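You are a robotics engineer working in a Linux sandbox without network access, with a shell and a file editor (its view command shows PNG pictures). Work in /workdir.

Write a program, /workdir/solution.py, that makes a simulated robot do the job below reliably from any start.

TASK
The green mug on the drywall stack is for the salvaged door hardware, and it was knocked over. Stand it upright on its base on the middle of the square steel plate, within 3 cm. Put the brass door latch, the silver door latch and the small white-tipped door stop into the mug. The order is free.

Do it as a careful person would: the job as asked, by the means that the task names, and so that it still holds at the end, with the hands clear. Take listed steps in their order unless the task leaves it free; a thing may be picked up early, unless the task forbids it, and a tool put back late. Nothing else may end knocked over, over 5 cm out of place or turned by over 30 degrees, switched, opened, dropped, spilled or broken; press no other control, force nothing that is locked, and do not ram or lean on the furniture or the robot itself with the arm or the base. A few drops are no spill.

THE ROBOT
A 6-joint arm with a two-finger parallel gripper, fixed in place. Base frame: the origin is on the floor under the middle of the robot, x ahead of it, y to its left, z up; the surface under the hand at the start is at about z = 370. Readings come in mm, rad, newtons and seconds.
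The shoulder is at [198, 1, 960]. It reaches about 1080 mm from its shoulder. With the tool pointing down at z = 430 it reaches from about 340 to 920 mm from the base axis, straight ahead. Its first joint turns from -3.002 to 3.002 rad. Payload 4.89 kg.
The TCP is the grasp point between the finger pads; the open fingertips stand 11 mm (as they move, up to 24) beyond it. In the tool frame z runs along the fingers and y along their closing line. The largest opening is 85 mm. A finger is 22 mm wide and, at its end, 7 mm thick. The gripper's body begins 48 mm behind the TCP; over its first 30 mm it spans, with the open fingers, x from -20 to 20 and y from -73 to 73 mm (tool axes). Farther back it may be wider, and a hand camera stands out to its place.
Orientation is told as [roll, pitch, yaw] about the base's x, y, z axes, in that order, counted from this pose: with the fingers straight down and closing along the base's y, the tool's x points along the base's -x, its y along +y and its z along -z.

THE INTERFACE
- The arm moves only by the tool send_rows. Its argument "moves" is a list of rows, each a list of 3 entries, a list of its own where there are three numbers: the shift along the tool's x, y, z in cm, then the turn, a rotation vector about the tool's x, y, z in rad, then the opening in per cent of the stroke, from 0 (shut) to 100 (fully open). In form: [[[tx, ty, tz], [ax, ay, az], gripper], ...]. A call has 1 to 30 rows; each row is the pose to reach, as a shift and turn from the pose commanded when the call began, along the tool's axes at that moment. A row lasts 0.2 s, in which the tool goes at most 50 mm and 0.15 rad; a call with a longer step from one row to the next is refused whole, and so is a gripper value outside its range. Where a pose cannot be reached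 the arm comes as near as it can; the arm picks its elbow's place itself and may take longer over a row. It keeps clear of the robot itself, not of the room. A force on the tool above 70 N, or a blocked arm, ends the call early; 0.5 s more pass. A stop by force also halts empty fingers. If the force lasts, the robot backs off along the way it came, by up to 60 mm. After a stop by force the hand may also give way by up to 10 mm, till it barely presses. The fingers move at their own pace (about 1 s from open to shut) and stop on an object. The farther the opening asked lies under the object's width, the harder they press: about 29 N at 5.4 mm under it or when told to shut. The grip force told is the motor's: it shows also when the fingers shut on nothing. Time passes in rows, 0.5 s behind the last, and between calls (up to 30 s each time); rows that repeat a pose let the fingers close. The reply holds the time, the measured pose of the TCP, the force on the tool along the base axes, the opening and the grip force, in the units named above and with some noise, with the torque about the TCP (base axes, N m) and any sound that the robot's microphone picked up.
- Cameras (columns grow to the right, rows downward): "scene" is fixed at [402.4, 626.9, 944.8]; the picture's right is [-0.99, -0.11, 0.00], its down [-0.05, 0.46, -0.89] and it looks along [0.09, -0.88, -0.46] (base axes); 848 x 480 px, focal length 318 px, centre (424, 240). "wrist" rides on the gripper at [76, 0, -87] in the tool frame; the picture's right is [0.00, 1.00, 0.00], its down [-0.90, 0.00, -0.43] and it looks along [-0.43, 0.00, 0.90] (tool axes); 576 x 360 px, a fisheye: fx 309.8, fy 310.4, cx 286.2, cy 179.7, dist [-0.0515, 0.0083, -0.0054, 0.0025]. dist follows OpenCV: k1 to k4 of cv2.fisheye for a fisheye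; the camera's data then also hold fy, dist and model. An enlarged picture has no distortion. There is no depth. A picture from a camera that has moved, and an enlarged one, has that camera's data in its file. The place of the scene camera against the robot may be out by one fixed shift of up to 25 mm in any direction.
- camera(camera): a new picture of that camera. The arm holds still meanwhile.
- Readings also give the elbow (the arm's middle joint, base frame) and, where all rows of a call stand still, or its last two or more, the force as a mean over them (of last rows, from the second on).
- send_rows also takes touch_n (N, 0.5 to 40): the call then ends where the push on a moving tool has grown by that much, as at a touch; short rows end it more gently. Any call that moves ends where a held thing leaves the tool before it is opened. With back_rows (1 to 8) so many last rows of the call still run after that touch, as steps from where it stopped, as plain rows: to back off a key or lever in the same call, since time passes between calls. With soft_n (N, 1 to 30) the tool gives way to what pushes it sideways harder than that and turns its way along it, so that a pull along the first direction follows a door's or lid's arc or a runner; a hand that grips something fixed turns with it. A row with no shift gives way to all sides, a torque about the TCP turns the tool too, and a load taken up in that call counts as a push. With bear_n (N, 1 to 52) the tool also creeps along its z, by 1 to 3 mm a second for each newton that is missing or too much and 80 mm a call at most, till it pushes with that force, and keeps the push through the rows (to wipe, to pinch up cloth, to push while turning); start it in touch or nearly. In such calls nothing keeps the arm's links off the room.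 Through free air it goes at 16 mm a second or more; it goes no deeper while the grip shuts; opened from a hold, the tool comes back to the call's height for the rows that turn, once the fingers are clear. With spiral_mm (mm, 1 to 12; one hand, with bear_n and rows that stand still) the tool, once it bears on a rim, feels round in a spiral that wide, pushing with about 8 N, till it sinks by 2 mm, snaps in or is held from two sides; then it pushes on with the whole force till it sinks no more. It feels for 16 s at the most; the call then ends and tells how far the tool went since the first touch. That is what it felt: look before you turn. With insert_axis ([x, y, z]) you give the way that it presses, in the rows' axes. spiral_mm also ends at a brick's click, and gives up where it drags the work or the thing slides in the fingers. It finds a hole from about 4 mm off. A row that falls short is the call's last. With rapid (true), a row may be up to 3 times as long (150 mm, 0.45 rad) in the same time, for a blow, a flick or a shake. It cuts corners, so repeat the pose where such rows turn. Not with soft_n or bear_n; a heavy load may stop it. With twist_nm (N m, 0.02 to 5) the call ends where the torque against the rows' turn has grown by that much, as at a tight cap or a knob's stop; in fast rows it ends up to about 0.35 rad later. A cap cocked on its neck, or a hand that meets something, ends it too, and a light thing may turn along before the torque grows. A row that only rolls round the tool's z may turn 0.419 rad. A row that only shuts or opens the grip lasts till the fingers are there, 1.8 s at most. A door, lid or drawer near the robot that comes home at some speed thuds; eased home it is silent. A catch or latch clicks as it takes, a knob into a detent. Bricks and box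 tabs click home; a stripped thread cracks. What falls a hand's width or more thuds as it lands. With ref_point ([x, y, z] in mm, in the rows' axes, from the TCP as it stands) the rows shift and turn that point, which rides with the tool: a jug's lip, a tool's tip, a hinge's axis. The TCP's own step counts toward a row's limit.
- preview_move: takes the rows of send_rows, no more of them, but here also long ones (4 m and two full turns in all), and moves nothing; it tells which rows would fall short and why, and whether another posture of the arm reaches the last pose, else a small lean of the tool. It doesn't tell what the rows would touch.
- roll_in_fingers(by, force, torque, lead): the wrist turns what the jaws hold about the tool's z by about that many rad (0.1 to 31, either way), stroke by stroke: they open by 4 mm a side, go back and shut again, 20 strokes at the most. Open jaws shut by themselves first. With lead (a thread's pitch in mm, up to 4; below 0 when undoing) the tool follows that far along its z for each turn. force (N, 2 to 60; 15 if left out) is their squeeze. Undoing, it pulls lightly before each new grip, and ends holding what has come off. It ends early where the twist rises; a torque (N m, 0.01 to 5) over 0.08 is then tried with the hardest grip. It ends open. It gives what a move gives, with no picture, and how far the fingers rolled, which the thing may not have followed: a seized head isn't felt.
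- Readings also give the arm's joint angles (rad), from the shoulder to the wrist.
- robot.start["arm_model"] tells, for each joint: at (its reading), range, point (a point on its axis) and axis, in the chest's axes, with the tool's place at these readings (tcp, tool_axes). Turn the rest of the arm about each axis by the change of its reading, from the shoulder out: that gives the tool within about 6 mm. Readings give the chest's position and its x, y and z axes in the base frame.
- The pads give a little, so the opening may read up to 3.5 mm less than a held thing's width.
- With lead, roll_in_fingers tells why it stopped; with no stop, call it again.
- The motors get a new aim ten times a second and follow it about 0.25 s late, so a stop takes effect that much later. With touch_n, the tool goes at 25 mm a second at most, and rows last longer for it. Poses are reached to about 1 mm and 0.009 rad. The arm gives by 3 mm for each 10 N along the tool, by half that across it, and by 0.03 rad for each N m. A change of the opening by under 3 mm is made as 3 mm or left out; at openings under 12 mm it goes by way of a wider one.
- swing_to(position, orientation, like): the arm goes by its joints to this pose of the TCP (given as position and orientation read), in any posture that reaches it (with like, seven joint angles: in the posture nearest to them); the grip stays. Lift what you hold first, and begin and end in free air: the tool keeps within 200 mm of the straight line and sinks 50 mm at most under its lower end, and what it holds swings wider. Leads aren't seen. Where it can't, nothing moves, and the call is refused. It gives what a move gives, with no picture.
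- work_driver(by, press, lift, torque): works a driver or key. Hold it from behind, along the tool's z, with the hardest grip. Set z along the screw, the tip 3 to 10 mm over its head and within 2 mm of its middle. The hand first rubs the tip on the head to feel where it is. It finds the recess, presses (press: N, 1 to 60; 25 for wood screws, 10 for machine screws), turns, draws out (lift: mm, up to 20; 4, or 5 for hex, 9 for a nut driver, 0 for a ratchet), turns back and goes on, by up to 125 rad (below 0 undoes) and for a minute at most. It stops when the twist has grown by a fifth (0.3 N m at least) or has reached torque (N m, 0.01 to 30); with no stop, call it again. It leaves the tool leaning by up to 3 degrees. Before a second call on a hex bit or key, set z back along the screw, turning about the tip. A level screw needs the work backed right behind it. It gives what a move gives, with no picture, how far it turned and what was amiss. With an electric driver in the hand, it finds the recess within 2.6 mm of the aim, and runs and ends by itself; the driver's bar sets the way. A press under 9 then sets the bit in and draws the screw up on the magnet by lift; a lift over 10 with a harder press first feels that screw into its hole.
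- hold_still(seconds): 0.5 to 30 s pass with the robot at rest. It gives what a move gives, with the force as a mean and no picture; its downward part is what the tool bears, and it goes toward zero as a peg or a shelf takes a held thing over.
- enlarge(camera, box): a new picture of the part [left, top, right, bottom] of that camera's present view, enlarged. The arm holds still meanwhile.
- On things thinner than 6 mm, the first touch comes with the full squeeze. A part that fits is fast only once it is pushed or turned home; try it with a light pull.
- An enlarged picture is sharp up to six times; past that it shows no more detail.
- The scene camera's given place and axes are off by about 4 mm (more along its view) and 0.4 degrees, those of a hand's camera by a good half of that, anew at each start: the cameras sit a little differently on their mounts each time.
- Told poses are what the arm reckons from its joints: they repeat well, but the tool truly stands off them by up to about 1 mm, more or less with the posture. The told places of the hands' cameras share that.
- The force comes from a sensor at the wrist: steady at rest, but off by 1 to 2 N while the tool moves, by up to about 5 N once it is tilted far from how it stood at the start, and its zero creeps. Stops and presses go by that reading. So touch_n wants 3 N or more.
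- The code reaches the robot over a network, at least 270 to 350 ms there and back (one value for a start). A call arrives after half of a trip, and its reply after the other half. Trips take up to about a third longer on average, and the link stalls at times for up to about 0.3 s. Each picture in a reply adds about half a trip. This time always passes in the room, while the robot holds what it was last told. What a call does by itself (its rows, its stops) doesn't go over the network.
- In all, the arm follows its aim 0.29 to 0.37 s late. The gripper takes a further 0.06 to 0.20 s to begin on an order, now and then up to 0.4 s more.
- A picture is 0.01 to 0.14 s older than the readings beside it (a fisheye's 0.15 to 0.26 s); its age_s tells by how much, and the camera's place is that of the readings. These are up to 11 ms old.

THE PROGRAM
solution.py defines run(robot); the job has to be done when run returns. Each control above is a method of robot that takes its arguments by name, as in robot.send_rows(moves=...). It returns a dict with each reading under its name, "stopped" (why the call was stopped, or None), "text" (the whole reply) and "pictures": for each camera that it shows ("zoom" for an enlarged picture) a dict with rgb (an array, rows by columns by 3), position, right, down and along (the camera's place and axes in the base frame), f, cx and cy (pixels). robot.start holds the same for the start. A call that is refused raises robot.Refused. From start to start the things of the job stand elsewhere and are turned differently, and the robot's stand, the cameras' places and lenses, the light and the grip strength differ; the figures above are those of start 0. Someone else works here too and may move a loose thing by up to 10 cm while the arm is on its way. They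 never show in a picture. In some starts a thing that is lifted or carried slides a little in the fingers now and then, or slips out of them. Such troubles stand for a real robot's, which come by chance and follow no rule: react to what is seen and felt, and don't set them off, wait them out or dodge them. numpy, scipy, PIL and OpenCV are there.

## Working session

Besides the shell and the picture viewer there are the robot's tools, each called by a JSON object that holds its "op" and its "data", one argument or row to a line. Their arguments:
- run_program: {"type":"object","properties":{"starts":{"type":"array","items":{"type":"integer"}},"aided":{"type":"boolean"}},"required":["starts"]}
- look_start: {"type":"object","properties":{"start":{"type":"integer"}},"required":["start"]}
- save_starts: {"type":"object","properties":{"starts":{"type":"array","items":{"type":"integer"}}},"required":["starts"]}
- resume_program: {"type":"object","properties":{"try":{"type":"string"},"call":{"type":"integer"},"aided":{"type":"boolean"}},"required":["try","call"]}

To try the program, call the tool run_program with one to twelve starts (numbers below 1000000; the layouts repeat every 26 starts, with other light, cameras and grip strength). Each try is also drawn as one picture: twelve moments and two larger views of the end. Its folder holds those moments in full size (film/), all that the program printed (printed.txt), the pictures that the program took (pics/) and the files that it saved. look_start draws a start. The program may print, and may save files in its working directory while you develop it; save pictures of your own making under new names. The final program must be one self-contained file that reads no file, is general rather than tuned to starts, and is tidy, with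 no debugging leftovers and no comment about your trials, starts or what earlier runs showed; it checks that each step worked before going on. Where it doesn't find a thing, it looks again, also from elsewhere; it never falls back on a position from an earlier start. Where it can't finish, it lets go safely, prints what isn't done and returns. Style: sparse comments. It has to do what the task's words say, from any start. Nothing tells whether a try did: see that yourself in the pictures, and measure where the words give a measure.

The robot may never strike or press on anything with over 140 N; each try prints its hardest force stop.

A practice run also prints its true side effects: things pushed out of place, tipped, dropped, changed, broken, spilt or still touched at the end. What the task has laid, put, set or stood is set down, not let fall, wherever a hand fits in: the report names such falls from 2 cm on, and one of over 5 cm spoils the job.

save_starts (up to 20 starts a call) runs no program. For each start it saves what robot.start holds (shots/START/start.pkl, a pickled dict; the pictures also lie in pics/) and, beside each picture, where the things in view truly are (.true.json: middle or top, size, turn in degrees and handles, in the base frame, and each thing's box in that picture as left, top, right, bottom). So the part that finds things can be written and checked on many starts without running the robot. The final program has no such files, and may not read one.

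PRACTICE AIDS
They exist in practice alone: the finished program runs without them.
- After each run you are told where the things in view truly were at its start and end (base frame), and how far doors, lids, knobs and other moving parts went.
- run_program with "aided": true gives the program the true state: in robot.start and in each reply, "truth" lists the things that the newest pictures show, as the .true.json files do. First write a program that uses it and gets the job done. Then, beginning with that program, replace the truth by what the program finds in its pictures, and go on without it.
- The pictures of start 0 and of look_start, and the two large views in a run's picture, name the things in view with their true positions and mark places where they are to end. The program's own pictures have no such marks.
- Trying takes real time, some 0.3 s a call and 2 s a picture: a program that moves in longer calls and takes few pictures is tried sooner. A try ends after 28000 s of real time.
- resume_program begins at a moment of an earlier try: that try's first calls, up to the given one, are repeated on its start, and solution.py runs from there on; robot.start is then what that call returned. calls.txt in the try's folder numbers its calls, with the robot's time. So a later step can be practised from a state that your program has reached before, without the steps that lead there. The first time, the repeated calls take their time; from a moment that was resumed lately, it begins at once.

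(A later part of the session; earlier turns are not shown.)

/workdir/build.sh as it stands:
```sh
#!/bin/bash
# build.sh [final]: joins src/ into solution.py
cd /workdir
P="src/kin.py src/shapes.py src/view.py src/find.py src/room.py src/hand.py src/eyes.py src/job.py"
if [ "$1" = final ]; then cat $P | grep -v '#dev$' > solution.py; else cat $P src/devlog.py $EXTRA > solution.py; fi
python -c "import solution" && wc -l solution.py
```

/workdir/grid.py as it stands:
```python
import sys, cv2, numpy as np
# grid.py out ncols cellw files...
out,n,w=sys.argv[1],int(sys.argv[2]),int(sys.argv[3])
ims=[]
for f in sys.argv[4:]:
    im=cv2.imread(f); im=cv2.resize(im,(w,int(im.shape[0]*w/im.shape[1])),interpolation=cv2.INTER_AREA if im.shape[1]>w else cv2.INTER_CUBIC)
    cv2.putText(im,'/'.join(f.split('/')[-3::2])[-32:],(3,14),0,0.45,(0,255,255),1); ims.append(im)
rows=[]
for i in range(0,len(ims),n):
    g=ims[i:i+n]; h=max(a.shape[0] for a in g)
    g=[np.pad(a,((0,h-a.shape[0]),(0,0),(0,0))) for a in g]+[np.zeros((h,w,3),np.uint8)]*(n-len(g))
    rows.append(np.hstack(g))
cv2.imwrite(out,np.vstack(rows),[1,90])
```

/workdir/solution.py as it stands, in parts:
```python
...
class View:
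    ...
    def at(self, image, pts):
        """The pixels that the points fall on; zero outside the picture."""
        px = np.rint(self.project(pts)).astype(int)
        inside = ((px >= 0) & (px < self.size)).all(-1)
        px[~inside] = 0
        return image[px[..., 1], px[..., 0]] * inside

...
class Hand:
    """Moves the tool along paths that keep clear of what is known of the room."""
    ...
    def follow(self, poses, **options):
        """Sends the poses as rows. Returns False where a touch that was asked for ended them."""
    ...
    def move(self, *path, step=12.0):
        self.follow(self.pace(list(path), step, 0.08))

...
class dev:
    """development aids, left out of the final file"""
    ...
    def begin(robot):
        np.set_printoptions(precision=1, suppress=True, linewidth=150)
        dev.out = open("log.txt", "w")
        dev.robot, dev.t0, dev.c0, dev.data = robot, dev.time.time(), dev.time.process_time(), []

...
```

{"op": "run_program", "data": {
  "starts": [14,15,16,17,18,19,20,21,22,23,24,25],
  "aided": true
}}

```text
start 14: the program ran to its end; ended at 524 s after 284 calls; force stops 0; side effects: none; picture: runs/021_start14/film.png
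truly, at the start (base frame, mm): mug middle [714.0, -449.0, 401.0], turned 43.0 degrees; square steel cover middle [700.0, -344.0, 371.0], turned 42.0 degrees; door stop middle [636.0, -555.0, 397.0], turned 25.0 degrees; door latch middle [728.0, -193.0, 382.0], turned -107.0 degrees; door latch middle [477.0, -393.0, 382.0], turned 163.0 degrees
truly, at the end (base frame, mm): mug middle [705.0, -324.0, 420.0], turned 76.0 degrees; square steel cover middle [699.0, -342.0, 371.0], turned 42.0 degrees; door stop middle [711.0, -324.0, 407.0], turned -50.0 degrees; door latch middle [693.0, -332.0, 436.0], turned -44.0 degrees; door latch middle [697.0, -351.0, 418.0], turned 61.0 degrees; drywall screw box middle [759.0, -547.0, 412.0], turned 45.0 degrees
truly, parts that move: bit case lid turns from 0 (shut) to 120 (open) degrees: -0 at the start, -0 to -0 on the way, -0 at the end
Setback: the mug slipped out of the fingers
Setback: the arm was stopped: stopped in row 3: the held thing left the tool; the commanded pose is now the measured one
sim 522 real 1026

start 15: the program ran to its end; ended at 778 s after 413 calls; force stops 0; side effects: none; picture: runs/021_start15/film.png
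truly, at the start (base frame, mm): mug middle [386.0, 723.0, 401.0], turned 133.0 degrees; square steel cover middle [304.0, 861.0, 371.0], turned 172.0 degrees; door stop middle [710.0, 653.0, 397.0], turned 143.0 degrees; door latch middle [149.0, 768.0, 382.0], turned -101.0 degrees; door latch middle [324.0, 266.0, 382.0], turned 5.0 degrees
truly, at the end (base frame, mm): mug middle [287.0, 865.0, 420.0], turned 169.0 degrees; square steel cover middle [304.0, 861.0, 371.0], turned 172.0 degrees; door stop middle [285.0, 861.0, 407.0], turned -30.0 degrees; door latch middle [314.0, 860.0, 418.0], turned 169.0 degrees; door latch middle [298.0, 849.0, 436.0], turned 56.0 degrees; drywall screw box middle [485.0, 768.0, 412.0], turned 135.0 degrees
truly, parts that move: bit case lid turns from 0 (shut) to 120 (open) degrees: -0 at the start, -0 to -0 on the way, -0 at the end
Setback: the door stop slipped out of the fingers
Setback: the door stop slipped out of the fingers
sim 776 real 1467

start 16: the program ran to its end; ended at 420 s after 213 calls; force stops 0; side effects: none; picture: runs/021_start16/film.png
truly, at the start (base frame, mm): mug middle [882.0, -62.0, 401.0], turned 88.0 degrees; square steel cover middle [907.0, 351.0, 371.0], turned -94.0 degrees; door stop middle [646.0, -368.0, 397.0], turned 179.0 degrees; door latch middle [505.0, 147.0, 382.0], turned 180.0 degrees; door latch middle [884.0, -426.0, 382.0], turned 155.0 degrees
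truly, at the end (base frame, mm): mug middle [893.0, 361.0, 420.0], turned 139.0 degrees; square steel cover middle [907.0, 351.0, 371.0], turned -94.0 degrees; door stop middle [899.0, 367.0, 407.0], turned 138.0 degrees; door latch middle [911.0, 340.0, 418.0], turned 110.0 degrees; door latch middle [893.0, 349.0, 436.0], turned 4.0 degrees; drywall screw middle [1116.0, 113.0, 373.0], turned 34.0 degrees
truly, parts that move: bit case lid turns from 0 (shut) to 120 (open) degrees: -0 at the start, -0 to -0 on the way, -0 at the end; carton flap turns from 88 (shut) to 0 (open) degrees: 0 at the start, 0 to 0 on the way, 0 at the end
sim 418 real 831

start 17: the program ran to its end; ended at 548 s after 284 calls; force stops 0; side effects: none; picture: runs/021_start17/film.png
truly, at the start (base frame, mm): mug middle [573.0, -485.0, 401.0], turned 43.0 degrees; square steel cover middle [910.0, -267.0, 371.0], turned 157.0 degrees; door stop middle [404.0, -798.0, 397.0], turned 144.0 degrees; door latch middle [649.0, -184.0, 382.0], turned 134.0 degrees; door latch middle [176.0, -572.0, 382.0], turned -79.0 degrees
truly, at the end (base frame, mm): mug middle [904.0, -249.0, 420.0], turned 109.0 degrees; square steel cover middle [910.0, -267.0, 371.0], turned 157.0 degrees; door stop middle [914.0, -248.0, 407.0], turned 101.0 degrees; door latch middle [901.0, -259.0, 435.0], turned -33.0 degrees; door latch middle [908.0, -276.0, 418.0], turned 75.0 degrees
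truly, parts that move: bit case lid turns from 0 (shut) to 120 (open) degrees: -0 at the start, -0 to -0 on the way, -0 at the end
Setback: missed the mug
sim 546 real 1049

start 18: the program ran to its end; ended at 504 s after 269 calls; force stops 0; side effects: none; picture: runs/021_start18/film.png
truly, at the start (base frame, mm): mug middle [749.0, -360.0, 401.0], turned 88.0 degrees; square steel cover middle [975.0, -122.0, 371.0], turned 77.0 degrees; door stop middle [640.0, -655.0, 397.0], turned 4.0 degrees; door latch middle [519.0, -246.0, 382.0], turned 56.0 degrees; door latch middle [431.0, -662.0, 382.0], turned 142.0 degrees
truly, at the end (base frame, mm): mug middle [962.0, -110.0, 420.0], turned 140.0 degrees; square steel cover middle [975.0, -122.0, 371.0], turned 77.0 degrees; door stop middle [973.0, -102.0, 407.0], turned -26.0 degrees; door latch middle [975.0, -131.0, 418.0], turned 90.0 degrees; door latch middle [963.0, -116.0, 436.0], turned -29.0 degrees; drywall screw middle [1166.0, -137.0, 373.0], turned 34.0 degrees; drywall screw box middle [850.0, -398.0, 412.0], turned 90.0 degrees; carton flap middle [1354.0, -2.0, 583.0], turned to 0.0 degrees (shut 88.0, open 0.0)
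truly, parts that move: bit case lid turns from 0 (shut) to 120 (open) degrees: -0 at the start, -0 to -0 on the way, -0 at the end; carton flap turns from 88 (shut) to 0 (open) degrees: 0 at the start, 0 to 0 on the way, 0 at the end
Setback: the door latch isn't where it was
sim 502 real 988

start 19: the program ran to its end; ended at 398 s after 207 calls; force stops 0; side effects: none; picture: runs/021_start19/film.png
truly, at the start (base frame, mm): mug middle [635.0, 138.0, 401.0], turned 88.0 degrees; square steel cover middle [899.0, 240.0, 371.0], turned 104.0 degrees; door stop middle [461.0, -115.0, 397.0], turned -150.0 degrees; door latch middle [532.0, 180.0, 382.0], turned -132.0 degrees; door latch middle [444.0, -21.0, 382.0], turned 28.0 degrees
truly, at the end (base frame, mm): mug middle [894.0, 258.0, 420.0], turned 110.0 degrees; square steel cover middle [899.0, 240.0, 371.0], turned 104.0 degrees; door stop middle [897.0, 261.0, 407.0], turned 160.0 degrees; door latch middle [903.0, 234.0, 418.0], turned 98.0 degrees; door latch middle [889.0, 246.0, 435.0], turned -28.0 degrees; drywall screw box middle [737.0, 100.0, 412.0], turned 90.0 degrees
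sim 396 real 769

start 20: the program ran to its end; ended at 426 s after 212 calls; force stops 0; side effects: none; picture: runs/021_start20/film.png
truly, at the start (base frame, mm): mug middle [559.0, -566.0, 401.0], turned 42.0 degrees; square steel cover middle [788.0, -380.0, 371.0], turned -40.0 degrees; door stop middle [433.0, -461.0, 397.0], turned 51.0 degrees; door latch middle [491.0, -332.0, 382.0], turned -149.0 degrees; door latch middle [436.0, -683.0, 382.0], turned 6.0 degrees
truly, at the end (base frame, mm): mug middle [785.0, -361.0, 420.0], turned 99.0 degrees; square steel cover middle [789.0, -380.0, 371.0], turned -40.0 degrees; door stop middle [794.0, -360.0, 407.0], turned -7.0 degrees; door latch middle [780.0, -370.0, 436.0], turned -46.0 degrees; door latch middle [784.0, -388.0, 418.0], turned 65.0 degrees; drywall screw box middle [605.0, -668.0, 412.0], turned 45.0 degrees
truly, parts that move: bit case lid turns from 0 (shut) to 120 (open) degrees: -0 at the start, -0 to -0 on the way, -0 at the end
sim 424 real 838

start 21: the program ran to its end; ended at 405 s after 207 calls; force stops 0; side effects: none; picture: runs/021_start21/film.png
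truly, at the start (base frame, mm): mug middle [544.0, -349.0, 401.0], turned 43.0 degrees; square steel cover middle [683.0, -283.0, 371.0], turned 89.0 degrees; door stop middle [512.0, -628.0, 397.0], turned 97.0 degrees; door latch middle [763.0, -137.0, 382.0], turned 50.0 degrees; door latch middle [267.0, -566.0, 382.0], turned -118.0 degrees
truly, at the end (base frame, mm): mug middle [685.0, -265.0, 420.0], turned 79.0 degrees; square steel cover middle [683.0, -283.0, 371.0], turned 89.0 degrees; door stop middle [692.0, -265.0, 407.0], turned 47.0 degrees; door latch middle [678.0, -291.0, 418.0], turned 60.0 degrees; door latch middle [674.0, -272.0, 436.0], turned -56.0 degrees; drywall screw box middle [589.0, -448.0, 412.0], turned 45.0 degrees
truly, parts that move: bit case lid turns from 0 (shut) to 120 (open) degrees: -0 at the start, -0 to -0 on the way, -0 at the end
sim 403 real 804

start 22: the program ran to its end; ended at 462 s after 238 calls; force stops 0; side effects: none; picture: runs/021_start22/film.png
truly, at the start (base frame, mm): mug middle [749.0, -337.0, 401.0], turned 88.0 degrees; square steel cover middle [902.0, -131.0, 371.0], turned -46.0 degrees; door stop middle [751.0, -462.0, 397.0], turned 166.0 degrees; door latch middle [445.0, -87.0, 382.0], turned -51.0 degrees; door latch middle [469.0, -578.0, 382.0], turned 67.0 degrees
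truly, at the end (base frame, mm): mug middle [894.0, -115.0, 420.0], turned 120.0 degrees; square steel cover middle [902.0, -131.0, 371.0], turned -46.0 degrees; door stop middle [904.0, -111.0, 407.0], turned 109.0 degrees; door latch middle [897.0, -133.0, 418.0], turned -3.0 degrees; door latch middle [915.0, -128.0, 434.0], turned 176.0 degrees; drywall screw box middle [850.0, -375.0, 412.0], turned 90.0 degrees
truly, parts that move: bit case lid turns from 0 (shut) to 120 (open) degrees: -0 at the start, -0 to -0 on the way, -0 at the end
sim 460 real 922

start 23: the program ran to its end; ended at 853 s after 467 calls; force stops 0; side effects: none; picture: runs/021_start23/film.png
truly, at the start (base frame, mm): mug middle [578.0, -381.0, 401.0], turned 44.0 degrees; square steel cover middle [631.0, -298.0, 371.0], turned -174.0 degrees; door stop middle [474.0, -620.0, 397.0], turned 6.0 degrees; door latch middle [676.0, -172.0, 382.0], turned -112.0 degrees; door latch middle [344.0, -501.0, 382.0], turned -49.0 degrees
truly, at the end (base frame, mm): mug middle [636.0, -281.0, 420.0], turned 69.0 degrees; square steel cover middle [631.0, -298.0, 371.0], turned -174.0 degrees; door stop middle [638.0, -279.0, 407.0], turned -49.0 degrees; door latch middle [621.0, -289.0, 436.0], turned -43.0 degrees; door latch middle [625.0, -308.0, 418.0], turned 64.0 degrees; drywall screw box middle [622.0, -481.0, 412.0], turned 45.0 degrees
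truly, parts that move: bit case lid turns from 0 (shut) to 120 (open) degrees: -0 at the start, -0 to -0 on the way, -0 at the end
Setback: something is in the way of the mug
Setback: something is in the way of the mug
Setback: something is in the way of the mug
Setback: something is in the way of the mug
sim 851 real 1588

start 24: the program ran to its end; ended at 504 s after 264 calls; force stops 0; side effects: none; picture: runs/021_start24/film.png
truly, at the start (base frame, mm): mug middle [798.0, -50.0, 401.0], turned 88.0 degrees; square steel cover middle [990.0, 168.0, 371.0], turned 13.0 degrees; door stop middle [610.0, -198.0, 397.0], turned -9.0 degrees; door latch middle [532.0, 95.0, 382.0], turned -87.0 degrees; door latch middle [572.0, -110.0, 382.0], turned -2.0 degrees
truly, at the end (base frame, mm): mug middle [980.0, 180.0, 420.0], turned 130.0 degrees; square steel cover middle [990.0, 168.0, 371.0], turned 13.0 degrees; door stop middle [987.0, 187.0, 407.0], turned -52.0 degrees; door latch middle [994.0, 159.0, 418.0], turned 104.0 degrees; door latch middle [980.0, 171.0, 435.0], turned -25.0 degrees; drywall screw box middle [900.0, -88.0, 412.0], turned 90.0 degrees
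truly, parts that move: bit case lid turns from 0 (shut) to 120 (open) degrees: -0 at the start, -0 to -0 on the way, -0 at the end
Setback: the door latch isn't where it was
sim 502 real 982

start 25: the program ran to its end; ended at 703 s after 378 calls; force stops 0; side effects: none; picture: runs/021_start25/film.png
truly, at the start (base frame, mm): mug middle [572.0, -377.0, 401.0], turned 43.0 degrees; square steel cover middle [688.0, -339.0, 371.0], turned 40.0 degrees; door stop middle [357.0, -342.0, 397.0], turned 175.0 degrees; door latch middle [581.0, -142.0, 382.0], turned 27.0 degrees; door latch middle [197.0, -525.0, 382.0], turned -146.0 degrees
truly, at the end (base frame, mm): mug middle [693.0, -321.0, 420.0], turned 78.0 degrees; square steel cover middle [688.0, -339.0, 371.0], turned 40.0 degrees; door stop middle [700.0, -321.0, 407.0], turned 123.0 degrees; door latch middle [684.0, -346.0, 418.0], turned 59.0 degrees; door latch middle [681.0, -327.0, 435.0], turned -60.0 degrees; drywall screw box middle [617.0, -476.0, 412.0], turned 45.0 degrees
Setback: the door latch slipped out of the fingers
Setback: the door latch slipped out of the fingers
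Setback: the door latch slipped out of the fingers
sim 700 real 1335
```

```bash
cd /workdir; for n in 14 17; do echo == $n; grep -n "mug\|Setback\|rows\|withdraw" runs/021_start$n/log.txt | cut -c1-230 | head -16; done; echo == 23; grep "mug\|Setback\|rows\|withdraw\|lens" runs/021_start23/log.txt | cut -c1-230 | head -42
```

```text
== 14
2:[36]   fit1 mug  0.48 [ 705.5 -459.7  408.3] z 133/89 err [ 3.7  0.9 -1.5] yaw 43.0 tilt 89
8:[119] survey [('mug', [706.0, -460.0, 408.0]), ('steel plate', [702.0, -344.0, 372.0]), ('door stop', [638.0, -556.0, 397.0]), ('door latch', [480.0, -393.0, 382.0]), ('door latch', [731.0, -193.0, 382.0])] filled 0
9:[126]   fit7 mug  0.55 [ 704.4 -459.1  408.3] z 133/89 err [ 2.7  1.4 -1.5] yaw 43.0 tilt 89
10:[131]   fit8 mug  0.4 [ 706.6 -459.6  408.3] z 135/89 err [ 4.4  1.5 -1.5] yaw 43.0 tilt 89
11:[143]   rows {} off [1.6 0.6 7.3] 0.02 stopped in row 8: the held thing left the tool; the commanded pose is  [-1.8  3.5 14. ] w 52.8
12:[143] Setback: the mug slipped out of the fingers
13:[145]   rows {} off [ -0.1   0.2 -21.5] 0.01 stopped in row 3: the held thing left the tool; the commanded pose is  [-0.1  0.3  0.9] w 17.6
14:[182]   fit9 mug  0.47 [ 699.4 -448.8  408.3] z 131/89 err [ 3.   0.4 -1.5] yaw 41.0 tilt 89
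19:[221] survey [('mug', [699.0, -449.0, 408.0]), ('steel plate', [701.0, -343.0, 372.0]), ('door stop', [638.0, -556.0, 397.0]), ('door latch', [480.0, -393.0, 382.0]), ('door latch', [730.0, -192.0, 382.0])] filled 0
20:[228]   fit14 mug  0.49 [ 698.3 -448.2  408.3] z 131/89 err [ 2.   0.9 -1.5] yaw 41.0 tilt 89
21:[234]   fit15 mug  0.4 [ 701.4 -447.4  408.3] z 136/89 err [ 4.   2.8 -1.5] yaw 41.0 tilt 89
22:[252]   fit16 mug HELD 0.0 [671.  -11.2 456.7] z 24/0 err [ 4.6 -0.5 -1.3] yaw 100.0 tilt 6
24:[259]   rows {'touch_n': 4} off [-0.4 -0.3 10.6] 0.0 stopped in row 7: the force on the tool changed by as much as was aske [-0.7  0.1 -2.1] w 78.8
25:[267]   fit17 mug  0.52 [667.   -8.5 417.5] z 0/0 err [0.7 1.  0.5] yaw 102.0 tilt 0
26:[272]   fit18 mug  0.56 [666.9  -8.4 417.5] z 0/0 err [0.3 1.1 0.5] yaw 102.0 tilt 0
29:[303]   fit21 mug  0.55 [667.4  -8.7 417.5] z 0/0 err [1.4 0.9 0.5] yaw 102.0 tilt 0
== 17
2:[38]   fit1 mug  0.43 [ 558.8 -492.2  408.3] z 132/89 err [-1.8  4.3 -1.5] yaw 43.0 tilt 89
7:[90] survey [('mug', [559.0, -492.0, 408.0]), ('steel plate', [908.0, -265.0, 372.0]), ('door stop', [403.0, -795.0, 397.0]), ('door latch', [176.0, -567.0, 382.0]), ('door latch', [648.0, -183.0, 382.0])] filled 0
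8:[97]   fit6 mug  0.47 [ 559.2 -493.   408.3] z 132/89 err [-1.3  3.4 -1.5] yaw 43.0 tilt 89
9:[108]   fit7 mug  0.43 [ 562.8 -492.3  408.3] z 133/89 err [ 2.1  4.2 -1.5] yaw 43.0 tilt 89
10:[117] Setback: missed the mug
11:[163]   fit8 mug  0.44 [ 558.8 -492.7  408.3] z 133/89 err [-1.9  3.9 -1.5] yaw 44.0 tilt 89
17:[213] survey [('mug', [559.0, -493.0, 408.0]), ('steel plate', [909.0, -266.0, 372.0]), ('door stop', [403.0, -796.0, 397.0]), ('door latch', [175.0, -568.0, 382.0]), ('door latch', [649.0, -184.0, 382.0])] filled 0
18:[220]   fit14 mug  0.47 [ 559.5 -493.2  408.3] z 133/89 err [-1.3  3.4 -1.5] yaw 44.0 tilt 89
19:[230]   fit15 mug  0.42 [ 562.9 -492.6  408.3] z 134/89 err [ 2.1  4.1 -1.5] yaw 44.0 tilt 89
20:[247]   fit16 mug HELD 0.0 [ 552.  -360.   457.7] z 134/0 err [ 3.  -2.   1.6] yaw 90.0 tilt 3
22:[255]   rows {'touch_n': 4} off [-0.4  0.9 12.8] 0.01 stopped in row 5: the force on the tool changed by as much as was aske [ 0.3 -1.1 -5.4] w 79.5
23:[267]   fit17 mug  0.53 [ 546.8 -352.8  417.5] z 0/0 err [-1.7  3.2  0.5] yaw 88.0 tilt 0
24:[272]   fit18 mug  0.56 [ 547.8 -353.1  417.5] z 0/0 err [-1.   2.9  0.5] yaw 88.0 tilt 0
27:[302]   fit21 mug  0.46 [ 547.  -353.3  417.5] z 0/0 err [-1.3  2.7  0.5] yaw 88.0 tilt 0
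29:[334]   fit22 mug  0.57 [ 547.7 -353.1  417.5] z 0/0 err [-1.1  2.9  0.5] yaw 88.0 tilt 0
33:[362] withdraw 38.48 111.81 [  24.  -117.6   80. ]
== 23
[0] lens 0.7 [-1.7  2.5 -0.5]
[37]   fit1 mug  0.42 [ 563.7 -391.3  408.3] z 133/89 err [-2.1  1.3 -1.5] yaw 44.0 tilt 89
[88] survey [('mug', [564.0, -391.0, 408.0]), ('steel plate', [628.0, -298.0, 372.0]), ('door stop', [474.0, -621.0, 397.0]), ('door latch', [343.0, -501.0, 382.0]), ('door latch', [674.0, -172.0, 382.0])] filled 0
[95]   fit10 mug  0.39 [ 564.6 -391.7  408.3] z 134/89 err [-1.3  1.  -1.5] yaw 44.0 tilt 89
[101]   fit11 mug  0.52 [ 566.3 -396.6  408.3] z 130/89 err [ 1.  -4.6 -1.5] yaw 44.0 tilt 89
[108]   rows {'touch_n': 6} off [-2.2  2.7  4.6] 0.01 stopped in row 9: the force on the tool changed by as much as was aske [ 1.7 -0.7  3.5] w 85.1
[108] Setback: something is in the way of the mug
[150]   fit12 mug  0.4 [ 563.8 -392.6  408.3] z 133/89 err [-2.1  1.1 -1.5] yaw 44.0 tilt 89
[199] survey [('mug', [564.0, -393.0, 408.0]), ('steel plate', [628.0, -297.0, 372.0]), ('door stop', [473.0, -620.0, 397.0]), ('door latch', [343.0, -501.0, 382.0]), ('door latch', [674.0, -172.0, 382.0])] filled 0
[206]   fit20 mug  0.35 [ 564.6 -393.4  408.3] z 134/89 err [-1.3  0.3 -1.5] yaw 44.0 tilt 89
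[212]   fit21 mug  0.52 [ 566.6 -397.4  408.3] z 132/89 err [ 1.  -3.9 -1.5] yaw 44.0 tilt 89
[218]   rows {'touch_n': 6} off [-2.5  2.8  4.3] 0.01 stopped in row 9: the force on the tool changed by as much as was aske [ 0.9 -0.8  2.6] w 85.1
[218] Setback: something is in the way of the mug
[259]   fit22 mug  0.36 [ 564.3 -395.2  408.3] z 132/89 err [-2.3  1.3 -1.5] yaw 43.0 tilt 89
[310] survey [('mug', [564.0, -395.0, 408.0]), ('steel plate', [628.0, -298.0, 372.0]), ('door stop', [474.0, -621.0, 397.0]), ('door latch', [343.0, -502.0, 382.0]), ('door latch', [674.0, -172.0, 382.0])] filled 0
[317]   fit27 mug  0.37 [ 565.  -395.8  408.3] z 133/89 err [-1.8  0.8 -1.5] yaw 43.0 tilt 89
[322]   fit28 mug  0.54 [ 567.2 -399.9  408.3] z 131/89 err [ 0.8 -3.7 -1.5] yaw 43.0 tilt 89
[329]   rows {'touch_n': 6} off [-3.3  3.1  5. ] 0.01 stopped in row 9: the force on the tool changed by as much as was aske [ 1.4 -0.3  3. ] w 85.1
[329] Setback: something is in the way of the mug
[372]   fit29 mug  0.39 [ 564.2 -396.3  408.3] z 132/89 err [-2.4  1.1 -1.5] yaw 43.0 tilt 89
[421] survey [('mug', [564.0, -396.0, 408.0]), ('steel plate', [628.0, -298.0, 372.0]), ('door stop', [474.0, -620.0, 397.0]), ('door latch', [342.0, -501.0, 382.0]), ('door latch', [673.0, -172.0, 382.0])] filled 0
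[429]   fit37 mug  0.37 [ 565.1 -397.1  408.3] z 133/89 err [-1.6  0.4 -1.5] yaw 43.0 tilt 89
[434]   fit38 mug  0.54 [ 566.8 -401.3  408.3] z 131/89 err [ 0.5 -4.1 -1.5] yaw 43.0 tilt 89
[441]   rows {'touch_n': 6} off [-2.7  3.3  5.3] 0.01 stopped in row 9: the force on the tool changed by as much as was aske [ 1.9 -0.4  3.5] w 85.1
[441] Setback: something is in the way of the mug
[482]   fit39 mug  0.39 [ 564.1 -396.6  408.3] z 133/89 err [-1.6  1.9 -1.5] yaw 44.0 tilt 89
[534] survey [('mug', [564.0, -397.0, 408.0]), ('steel plate', [628.0, -298.0, 372.0]), ('door stop', [474.0, -621.0, 397.0]), ('door latch', [343.0, -501.0, 382.0]), ('door latch', [674.0, -172.0, 382.0])] filled 0
[541]   fit46 mug  0.36 [ 565.1 -397.   408.3] z 133/89 err [-0.6  1.5 -1.5] yaw 44.0 tilt 89
[547]   fit47 mug  0.51 [ 567.2 -402.1  408.3] z 131/89 err [ 1.9 -3.9 -1.5] yaw 44.0 tilt 89
[564]   fit48 mug HELD 0.0 [682.9 -11.8 458.3] z 163/0 err [-0.5 -0.1 -0.8] yaw 97.0 tilt 3
[573]   rows {'touch_n': 4} off [-0.1  0.3  9.3] 0.01 stopped in row 9: the force on the tool changed by as much as was aske [-0.5 -2.3 -5.4] w 79.6
[581]   fit49 mug  0.5 [685.1  -9.7 417.5] z 0/0 err [-1.7  1.3  0.5] yaw 91.0 tilt 0
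[586]   fit50 mug  0.46 [685.7  -9.4 417.5] z 0/0 err [-1.3  1.6  0.5] yaw 91.0 tilt 0
[618]   fit53 mug  0.54 [685.5 -10.3 417.5] z 0/0 err [-0.9  0.7  0.5] yaw 91.0 tilt 0
[650]   fit54 mug  0.49 [685.4  -9.6 417.5] z 0/0 err [-0.4  1.4  0.5] yaw 91.0 tilt 0
[691]   fit57 mug  0.55 [685.7 -10.1 417.5] z 0/0 err [-0.7  0.9  0.5] yaw 91.0 tilt 0
[726]   fit59 mug  0.43 [685.6  -9.4 417.5] z 0/0 err [-1.5  1.6  0.5] yaw 91.0 tilt 0
[756]   fit62 mug  0.53 [685.4 -10.3 417.5] z 0/0 err [-0.9  0.7  0.5] yaw 91.0 tilt 0
[780]   rows {'touch_n': 4} off [-0.4 -0.2 16.6] 0.0 stopped in row 8: the force on the tool changed by as much as was aske [ 0.8 -0.4  5.1] w 14.1
[791]   fit64 mug  0.46 [685.4  -9.4 417.5] z 0/0 err [-1.8  1.6  0.5] yaw 91.0 tilt 0
[803]   fit66 mug  0.48 [684.8  -9.8 417.5] z 0/0 err [-1.9  1.2  0.5] yaw 91.0 tilt 0
[809]   fit67 mug  0.53 [686.6 -11.7 417.5] z 0/0 err [ 0.1 -0.7  0.5] yaw 91.0 tilt 0
```

```bash
cd /workdir; R=runs/021_start; python3 grid.py pics/g.jpg 3 480 ${R}23/fit010.jpg ${R}17/fit006.jpg ${R}14/fit007.jpg ${R}23/fit011.jpg ${R}17/fit007.jpg ${R}14/fit008.jpg; for n in 23 17 14; do ls $R$n/film | tr '\n' ' '; echo; awk '$2>94 && $2<150' $R$n/calls.txt | head -30| tr '\n' ';'; echo; done
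```

```text
00_0s.png 01_43s.png 02_67s.png 03_108s.png 04_159s.png 05_203s.png 06_292s.png 07_363s.png 08_501s.png 09_691s.png 10_766s.png 11_853s.png 
55 95.4 s send_rows;56 96.7 s hold_still;57 97.0 s enlarge;58 98.0 s preview_move;59 101.2 s send_rows;60 102.5 s hold_still;61 102.8 s enlarge;62 105.3 s send_rows;63 108.1 s send_rows;64 109.5 s send_rows;65 112.7 s send_rows;66 113.1 s preview_move;67 115.3 s send_rows;68 115.6 s preview_move;69 119.6 s send_rows;70 119.9 s camera;71 120.4 s preview_move;72 123.2 s send_rows;73 123.6 s camera;74 124.1 s preview_move;75 126.9 s send_rows;76 127.2 s camera;77 127.7 s preview_move;78 130.5 s send_rows;79 130.8 s camera;80 131.3 s preview_move;81 134.1 s send_rows;82 134.4 s camera;83 134.9 s preview_move;84 137.7 s send_rows;
00_0s.png 01_26s.png 02_57s.png 03_75s.png 04_105s.png 05_140s.png 06_186s.png 07_235s.png 08_295s.png 09_349s.png 10_441s.png 11_548s.png 
56 97.3 s send_rows;57 98.7 s hold_still;58 99.0 s enlarge;59 99.8 s preview_move;60 105.5 s send_rows;61 107.8 s send_rows;62 109.2 s hold_still;63 109.5 s enlarge;64 112.0 s send_rows;65 114.7 s send_rows;66 116.9 s send_rows;67 119.1 s send_rows;68 122.2 s send_rows;69 122.5 s preview_move;70 124.8 s send_rows;71 125.1 s preview_move;72 130.9 s send_rows;73 132.8 s send_rows;74 133.1 s camera;75 133.6 s preview_move;76 136.3 s send_rows;77 136.7 s camera;78 137.2 s preview_move;79 139.9 s send_rows;80 140.3 s camera;81 140.7 s preview_move;82 143.5 s send_rows;83 143.8 s camera;84 144.2 s preview_move;85 146.9 s send_rows;
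00_0s.png 01_25s.png 02_55s.png 03_80s.png 04_105s.png 05_133s.png 06_181s.png 07_228s.png 08_283s.png 09_354s.png 10_444s.png 11_524s.png 
54 96.5 s preview_move;55 99.1 s send_rows;56 99.4 s camera;57 100.9 s hold_still;58 101.2 s enlarge;59 104.5 s preview_move;60 109.3 s send_rows;61 109.6 s camera;62 111.1 s hold_still;63 111.4 s enlarge;64 113.5 s preview_move;65 119.3 s send_rows;66 119.7 s camera;67 121.1 s hold_still;68 121.4 s enlarge;69 123.4 s preview_move;70 125.8 s send_rows;71 127.1 s hold_still;72 127.4 s enlarge;73 128.2 s preview_move;74 131.4 s send_rows;75 132.7 s hold_still;76 133.0 s enlarge;77 135.5 s send_rows;78 138.2 s send_rows;79 140.4 s send_rows;80 143.0 s send_rows;81 143.3 s preview_move;82 144.7 s send_rows;83 145.0 s preview_move;
```

View /workdir/pics/g.jpg

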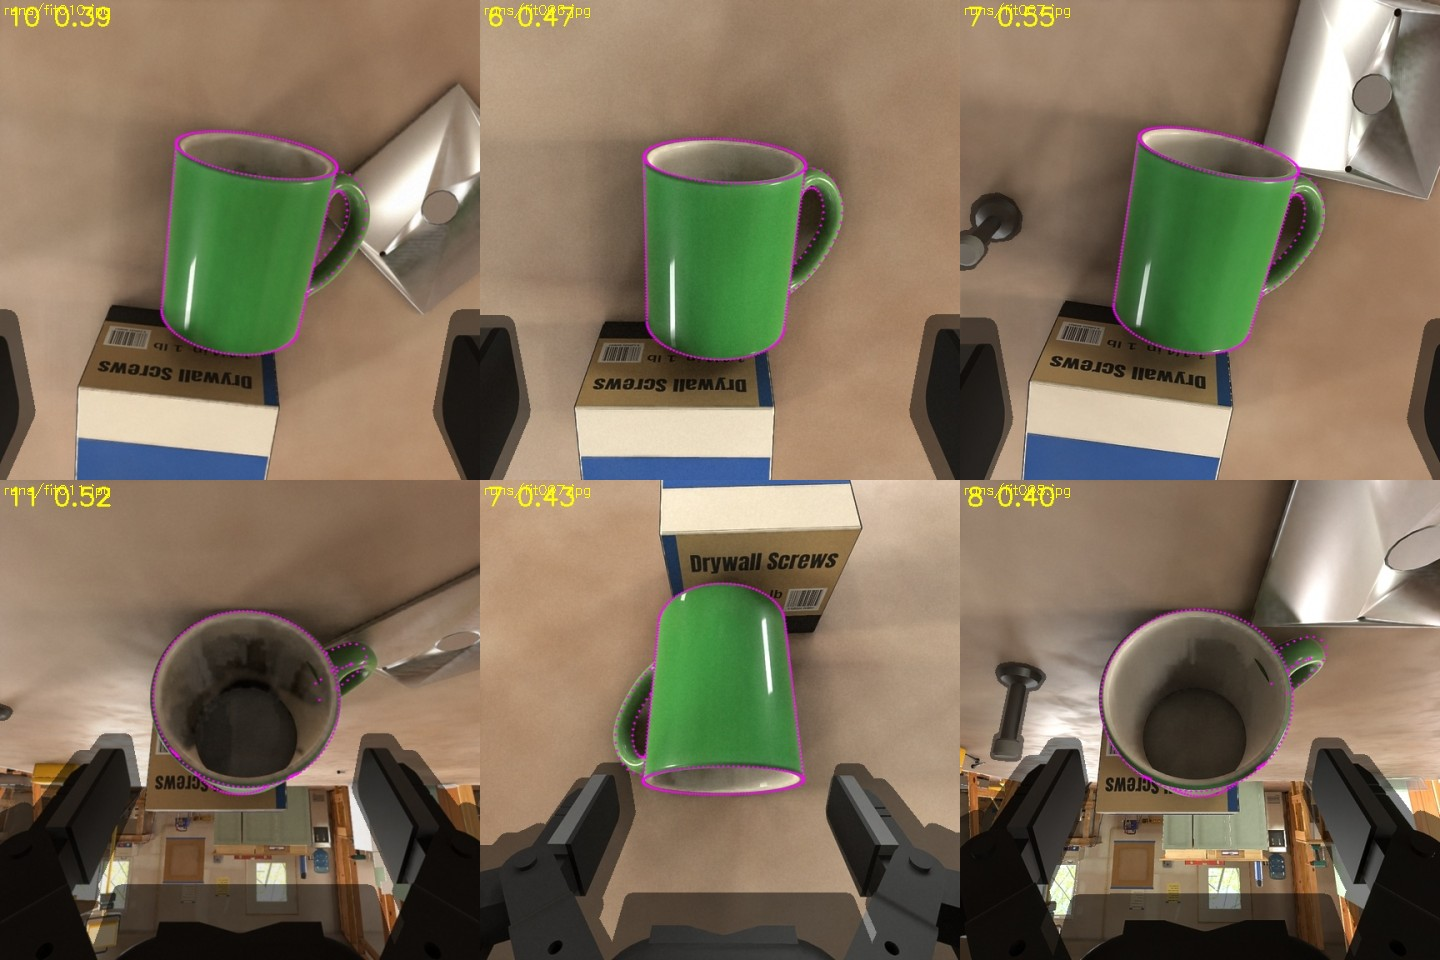

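```bash
cd /workdir; cp solution.py /tmp/sol_021.py; cp -r src /tmp/src_021; cat > src/x2.py <<'E'


def run(robot):
    dev.begin(robot)
    print(robot.start["text"][:900])
    h = Hand(robot, None, None)
    r = robot.hold_still(seconds=0.6)
    print({k: r[k] for k in ("position", "orientation", "ft_force", "moment", "width", "grasp_force")})
    r = robot.camera(camera="wrist")
    print([(t["name"][:10], t["centre"], t["yaw"], t["tilt"]) for t in r["truth"]])
    robot.enlarge(camera="wrist", box=[300, 130, 530, 360])
    robot.enlarge(camera="wrist", box=[50, 130, 280, 360])
    h.asked = 85
    h.follow([h.at])
    h.move(h.at + -15 * h.at.z)
    r = robot.hold_still(seconds=0.6)
    print({k: r[k] for k in ("position", "orientation", "ft_force", "moment", "width", "grasp_force")})
E
EXTRA=src/x2.py ./build.sh
```

```text
1380 solution.py
```

{"op": "resume_program", "data": {
  "try": "021_start23",
  "call": 63,
  "aided": true
}}

```text
start 23: the program ran to its end; ended at 116 s after 7 calls; force stops 0; side effects: none; picture: runs/022_start23/film.png
truly, at the start (base frame, mm): mug middle [578.0, -381.0, 401.0], turned 44.0 degrees; square steel cover middle [631.0, -298.0, 371.0], turned -174.0 degrees; door stop middle [474.0, -620.0, 397.0], turned 6.0 degrees; door latch middle [676.0, -172.0, 382.0], turned -112.0 degrees; door latch middle [344.0, -501.0, 382.0], turned -49.0 degrees
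truly, at the end (base frame, mm): mug middle [578.0, -382.0, 401.0], turned 44.0 degrees; square steel cover middle [631.0, -298.0, 371.0], turned -174.0 degrees; door stop middle [474.0, -620.0, 397.0], turned 6.0 degrees; door latch middle [676.0, -172.0, 382.0], turned -112.0 degrees; door latch middle [344.0, -501.0, 382.0], turned -49.0 degrees; drywall screw box middle [622.0, -481.0, 412.0], turned 45.0 degrees
time: 108.1
position: [546.5, -372.3, 415.1]
orientation: [0.005, -0.771, -0.808]
ft_force: [1.7, -0.7, 3.5]
moment: [0.31, 0.29, -0.09]
width: 85.1
grasp_force: 0.5
joint angles: [-0.902, 1.7, 0.0, 1.614, 4.082, 1.499, -0.068]
elbow: [326.0, -327.0, 905.1]
joints allow a turn about the tool's z of: [3.142, -2.967]
chest position: [0.0, -0.0, 960.1]
chest axes: [[1.0, 0.0, 0.0], [0.0, 1.0, 0.0], [0.0, 0.0, 1.0]]
stopped in row 9: the force on the tool changed by as much as was asked; the commanded pose now lies on the row's line, as far along as the tool got
{'position': [545.7, -372.4, 415.3], 'orientation': [0.003, -0.77, -0.808], 'ft_force': [1.6, 0.0, 4.0], 'moment': [0.28, 0.29, -0.11], 'width': 85.1, 'grasp_force': 0.1}
[('mug', [578.0, -382.0, 401.0], 44.0, 89), ('square ste', [631.0, -298.0, 371.0], -174.0, 0), ('door stop', [474.0, -620.0, 397.0], 6.0, 0), ('door latch', [676.0, -172.0, 382.0], -112.0, 1), ('door latch', [344.0, -501.0, 382.0], -49.0, 1), ('drywall sc', [622.0, -481.0, 412.0], 45.0, 0)]
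{'position': [538.5, -365.2, 425.3], 'orientation': [-0.003, -0.768, -0.803], 'ft_force': [1.0, -0.5, 2.2], 'moment': [0.28, 0.3, -0.08], 'width': 85.1, 'grasp_force': 0.0}
```

{"op": "resume_program", "data": {
  "try": "021_start17",
  "call": 66,
  "aided": true
}}

```text
start 17: the program ran to its end; ended at 125 s after 7 calls; force stops 0; side effects: none; picture: runs/023_start17/film.png
truly, at the start (base frame, mm): mug middle [573.0, -485.0, 401.0], turned 43.0 degrees; square steel cover middle [910.0, -267.0, 371.0], turned 157.0 degrees; door stop middle [404.0, -798.0, 397.0], turned 144.0 degrees; door latch middle [649.0, -184.0, 382.0], turned 134.0 degrees; door latch middle [176.0, -572.0, 382.0], turned -79.0 degrees
truly, at the end (base frame, mm): mug middle [573.0, -485.0, 401.0], turned 44.0 degrees; square steel cover middle [910.0, -267.0, 371.0], turned 157.0 degrees; door stop middle [404.0, -798.0, 397.0], turned 144.0 degrees; door latch middle [649.0, -184.0, 382.0], turned 134.0 degrees; door latch middle [176.0, -572.0, 382.0], turned -79.0 degrees; drywall screw box middle [618.0, -584.0, 412.0], turned 45.0 degrees
truly, parts that move: bit case lid turns from 0 (shut) to 120 (open) degrees: -0 at the start, -0 to -0 on the way, -0 at the end
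time: 116.9
position: [543.5, -477.0, 412.1]
orientation: [-0.01, 0.771, 2.293]
ft_force: [-0.4, -0.1, 6.4]
mean force: [-0.12, 0.82, 5.27]
moment: [0.15, -0.2, -0.24]
width: 81.5
grasp_force: 25.9
joint angles: [-1.026, 1.693, 0.0, 1.452, 3.908, 1.436, 3.014]
elbow: [285.0, -356.8, 908.1]
joints allow a turn about the tool's z of: [0.0, -5.934]
chest position: [-0.1, 0.0, 960.0]
chest axes: [[1.0, 0.0, 0.0001], [0.0, 1.0, 0.0], [-0.0001, 0.0, 1.0]]
{'position': [543.5, -477.0, 412.1], 'orientation': [-0.01, 0.771, 2.293], 'ft_force': [-0.2, -0.1, 6.7], 'moment': [0.17, -0.15, -0.27], 'width': 81.5, 'grasp_force': 25.6}
[('mug', [573.0, -486.0, 401.0], 44.0, 90), ('square ste', [910.0, -267.0, 371.0], 157.0, 0), ('door stop', [404.0, -798.0, 397.0], 144.0, 0), ('door latch', [649.0, -184.0, 382.0], 134.0, 1), ('door latch', [176.0, -572.0, 382.0], -79.0, 1), ('drywall sc', [618.0, -584.0, 412.0], 45.0, 0)]
{'position': [536.4, -469.0, 421.0], 'orientation': [0.002, 0.764, 2.304], 'ft_force': [0.9, 1.4, 1.6], 'moment': [-0.02, 0.15, -0.17], 'width': 85.1, 'grasp_force': 0.0}
```

```bash
cd /workdir; ./build.sh; ls runs/022_start23/pics runs/023_start17/pics; python3 grid.py pics/g.jpg 3 520 $(ls runs/022_start23/pics/*.png | tail -3) $(ls runs/023_start17/pics/*.png | tail -3)
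```

```text
1363 solution.py
runs/022_start23/pics:
082_wrist.json
082_wrist.png
083_zoom.json
083_zoom.png
084_zoom.json
084_zoom.png

runs/023_start17/pics:
086_wrist.json
086_wrist.png
087_zoom.json
087_zoom.png
088_zoom.json
088_zoom.png
```

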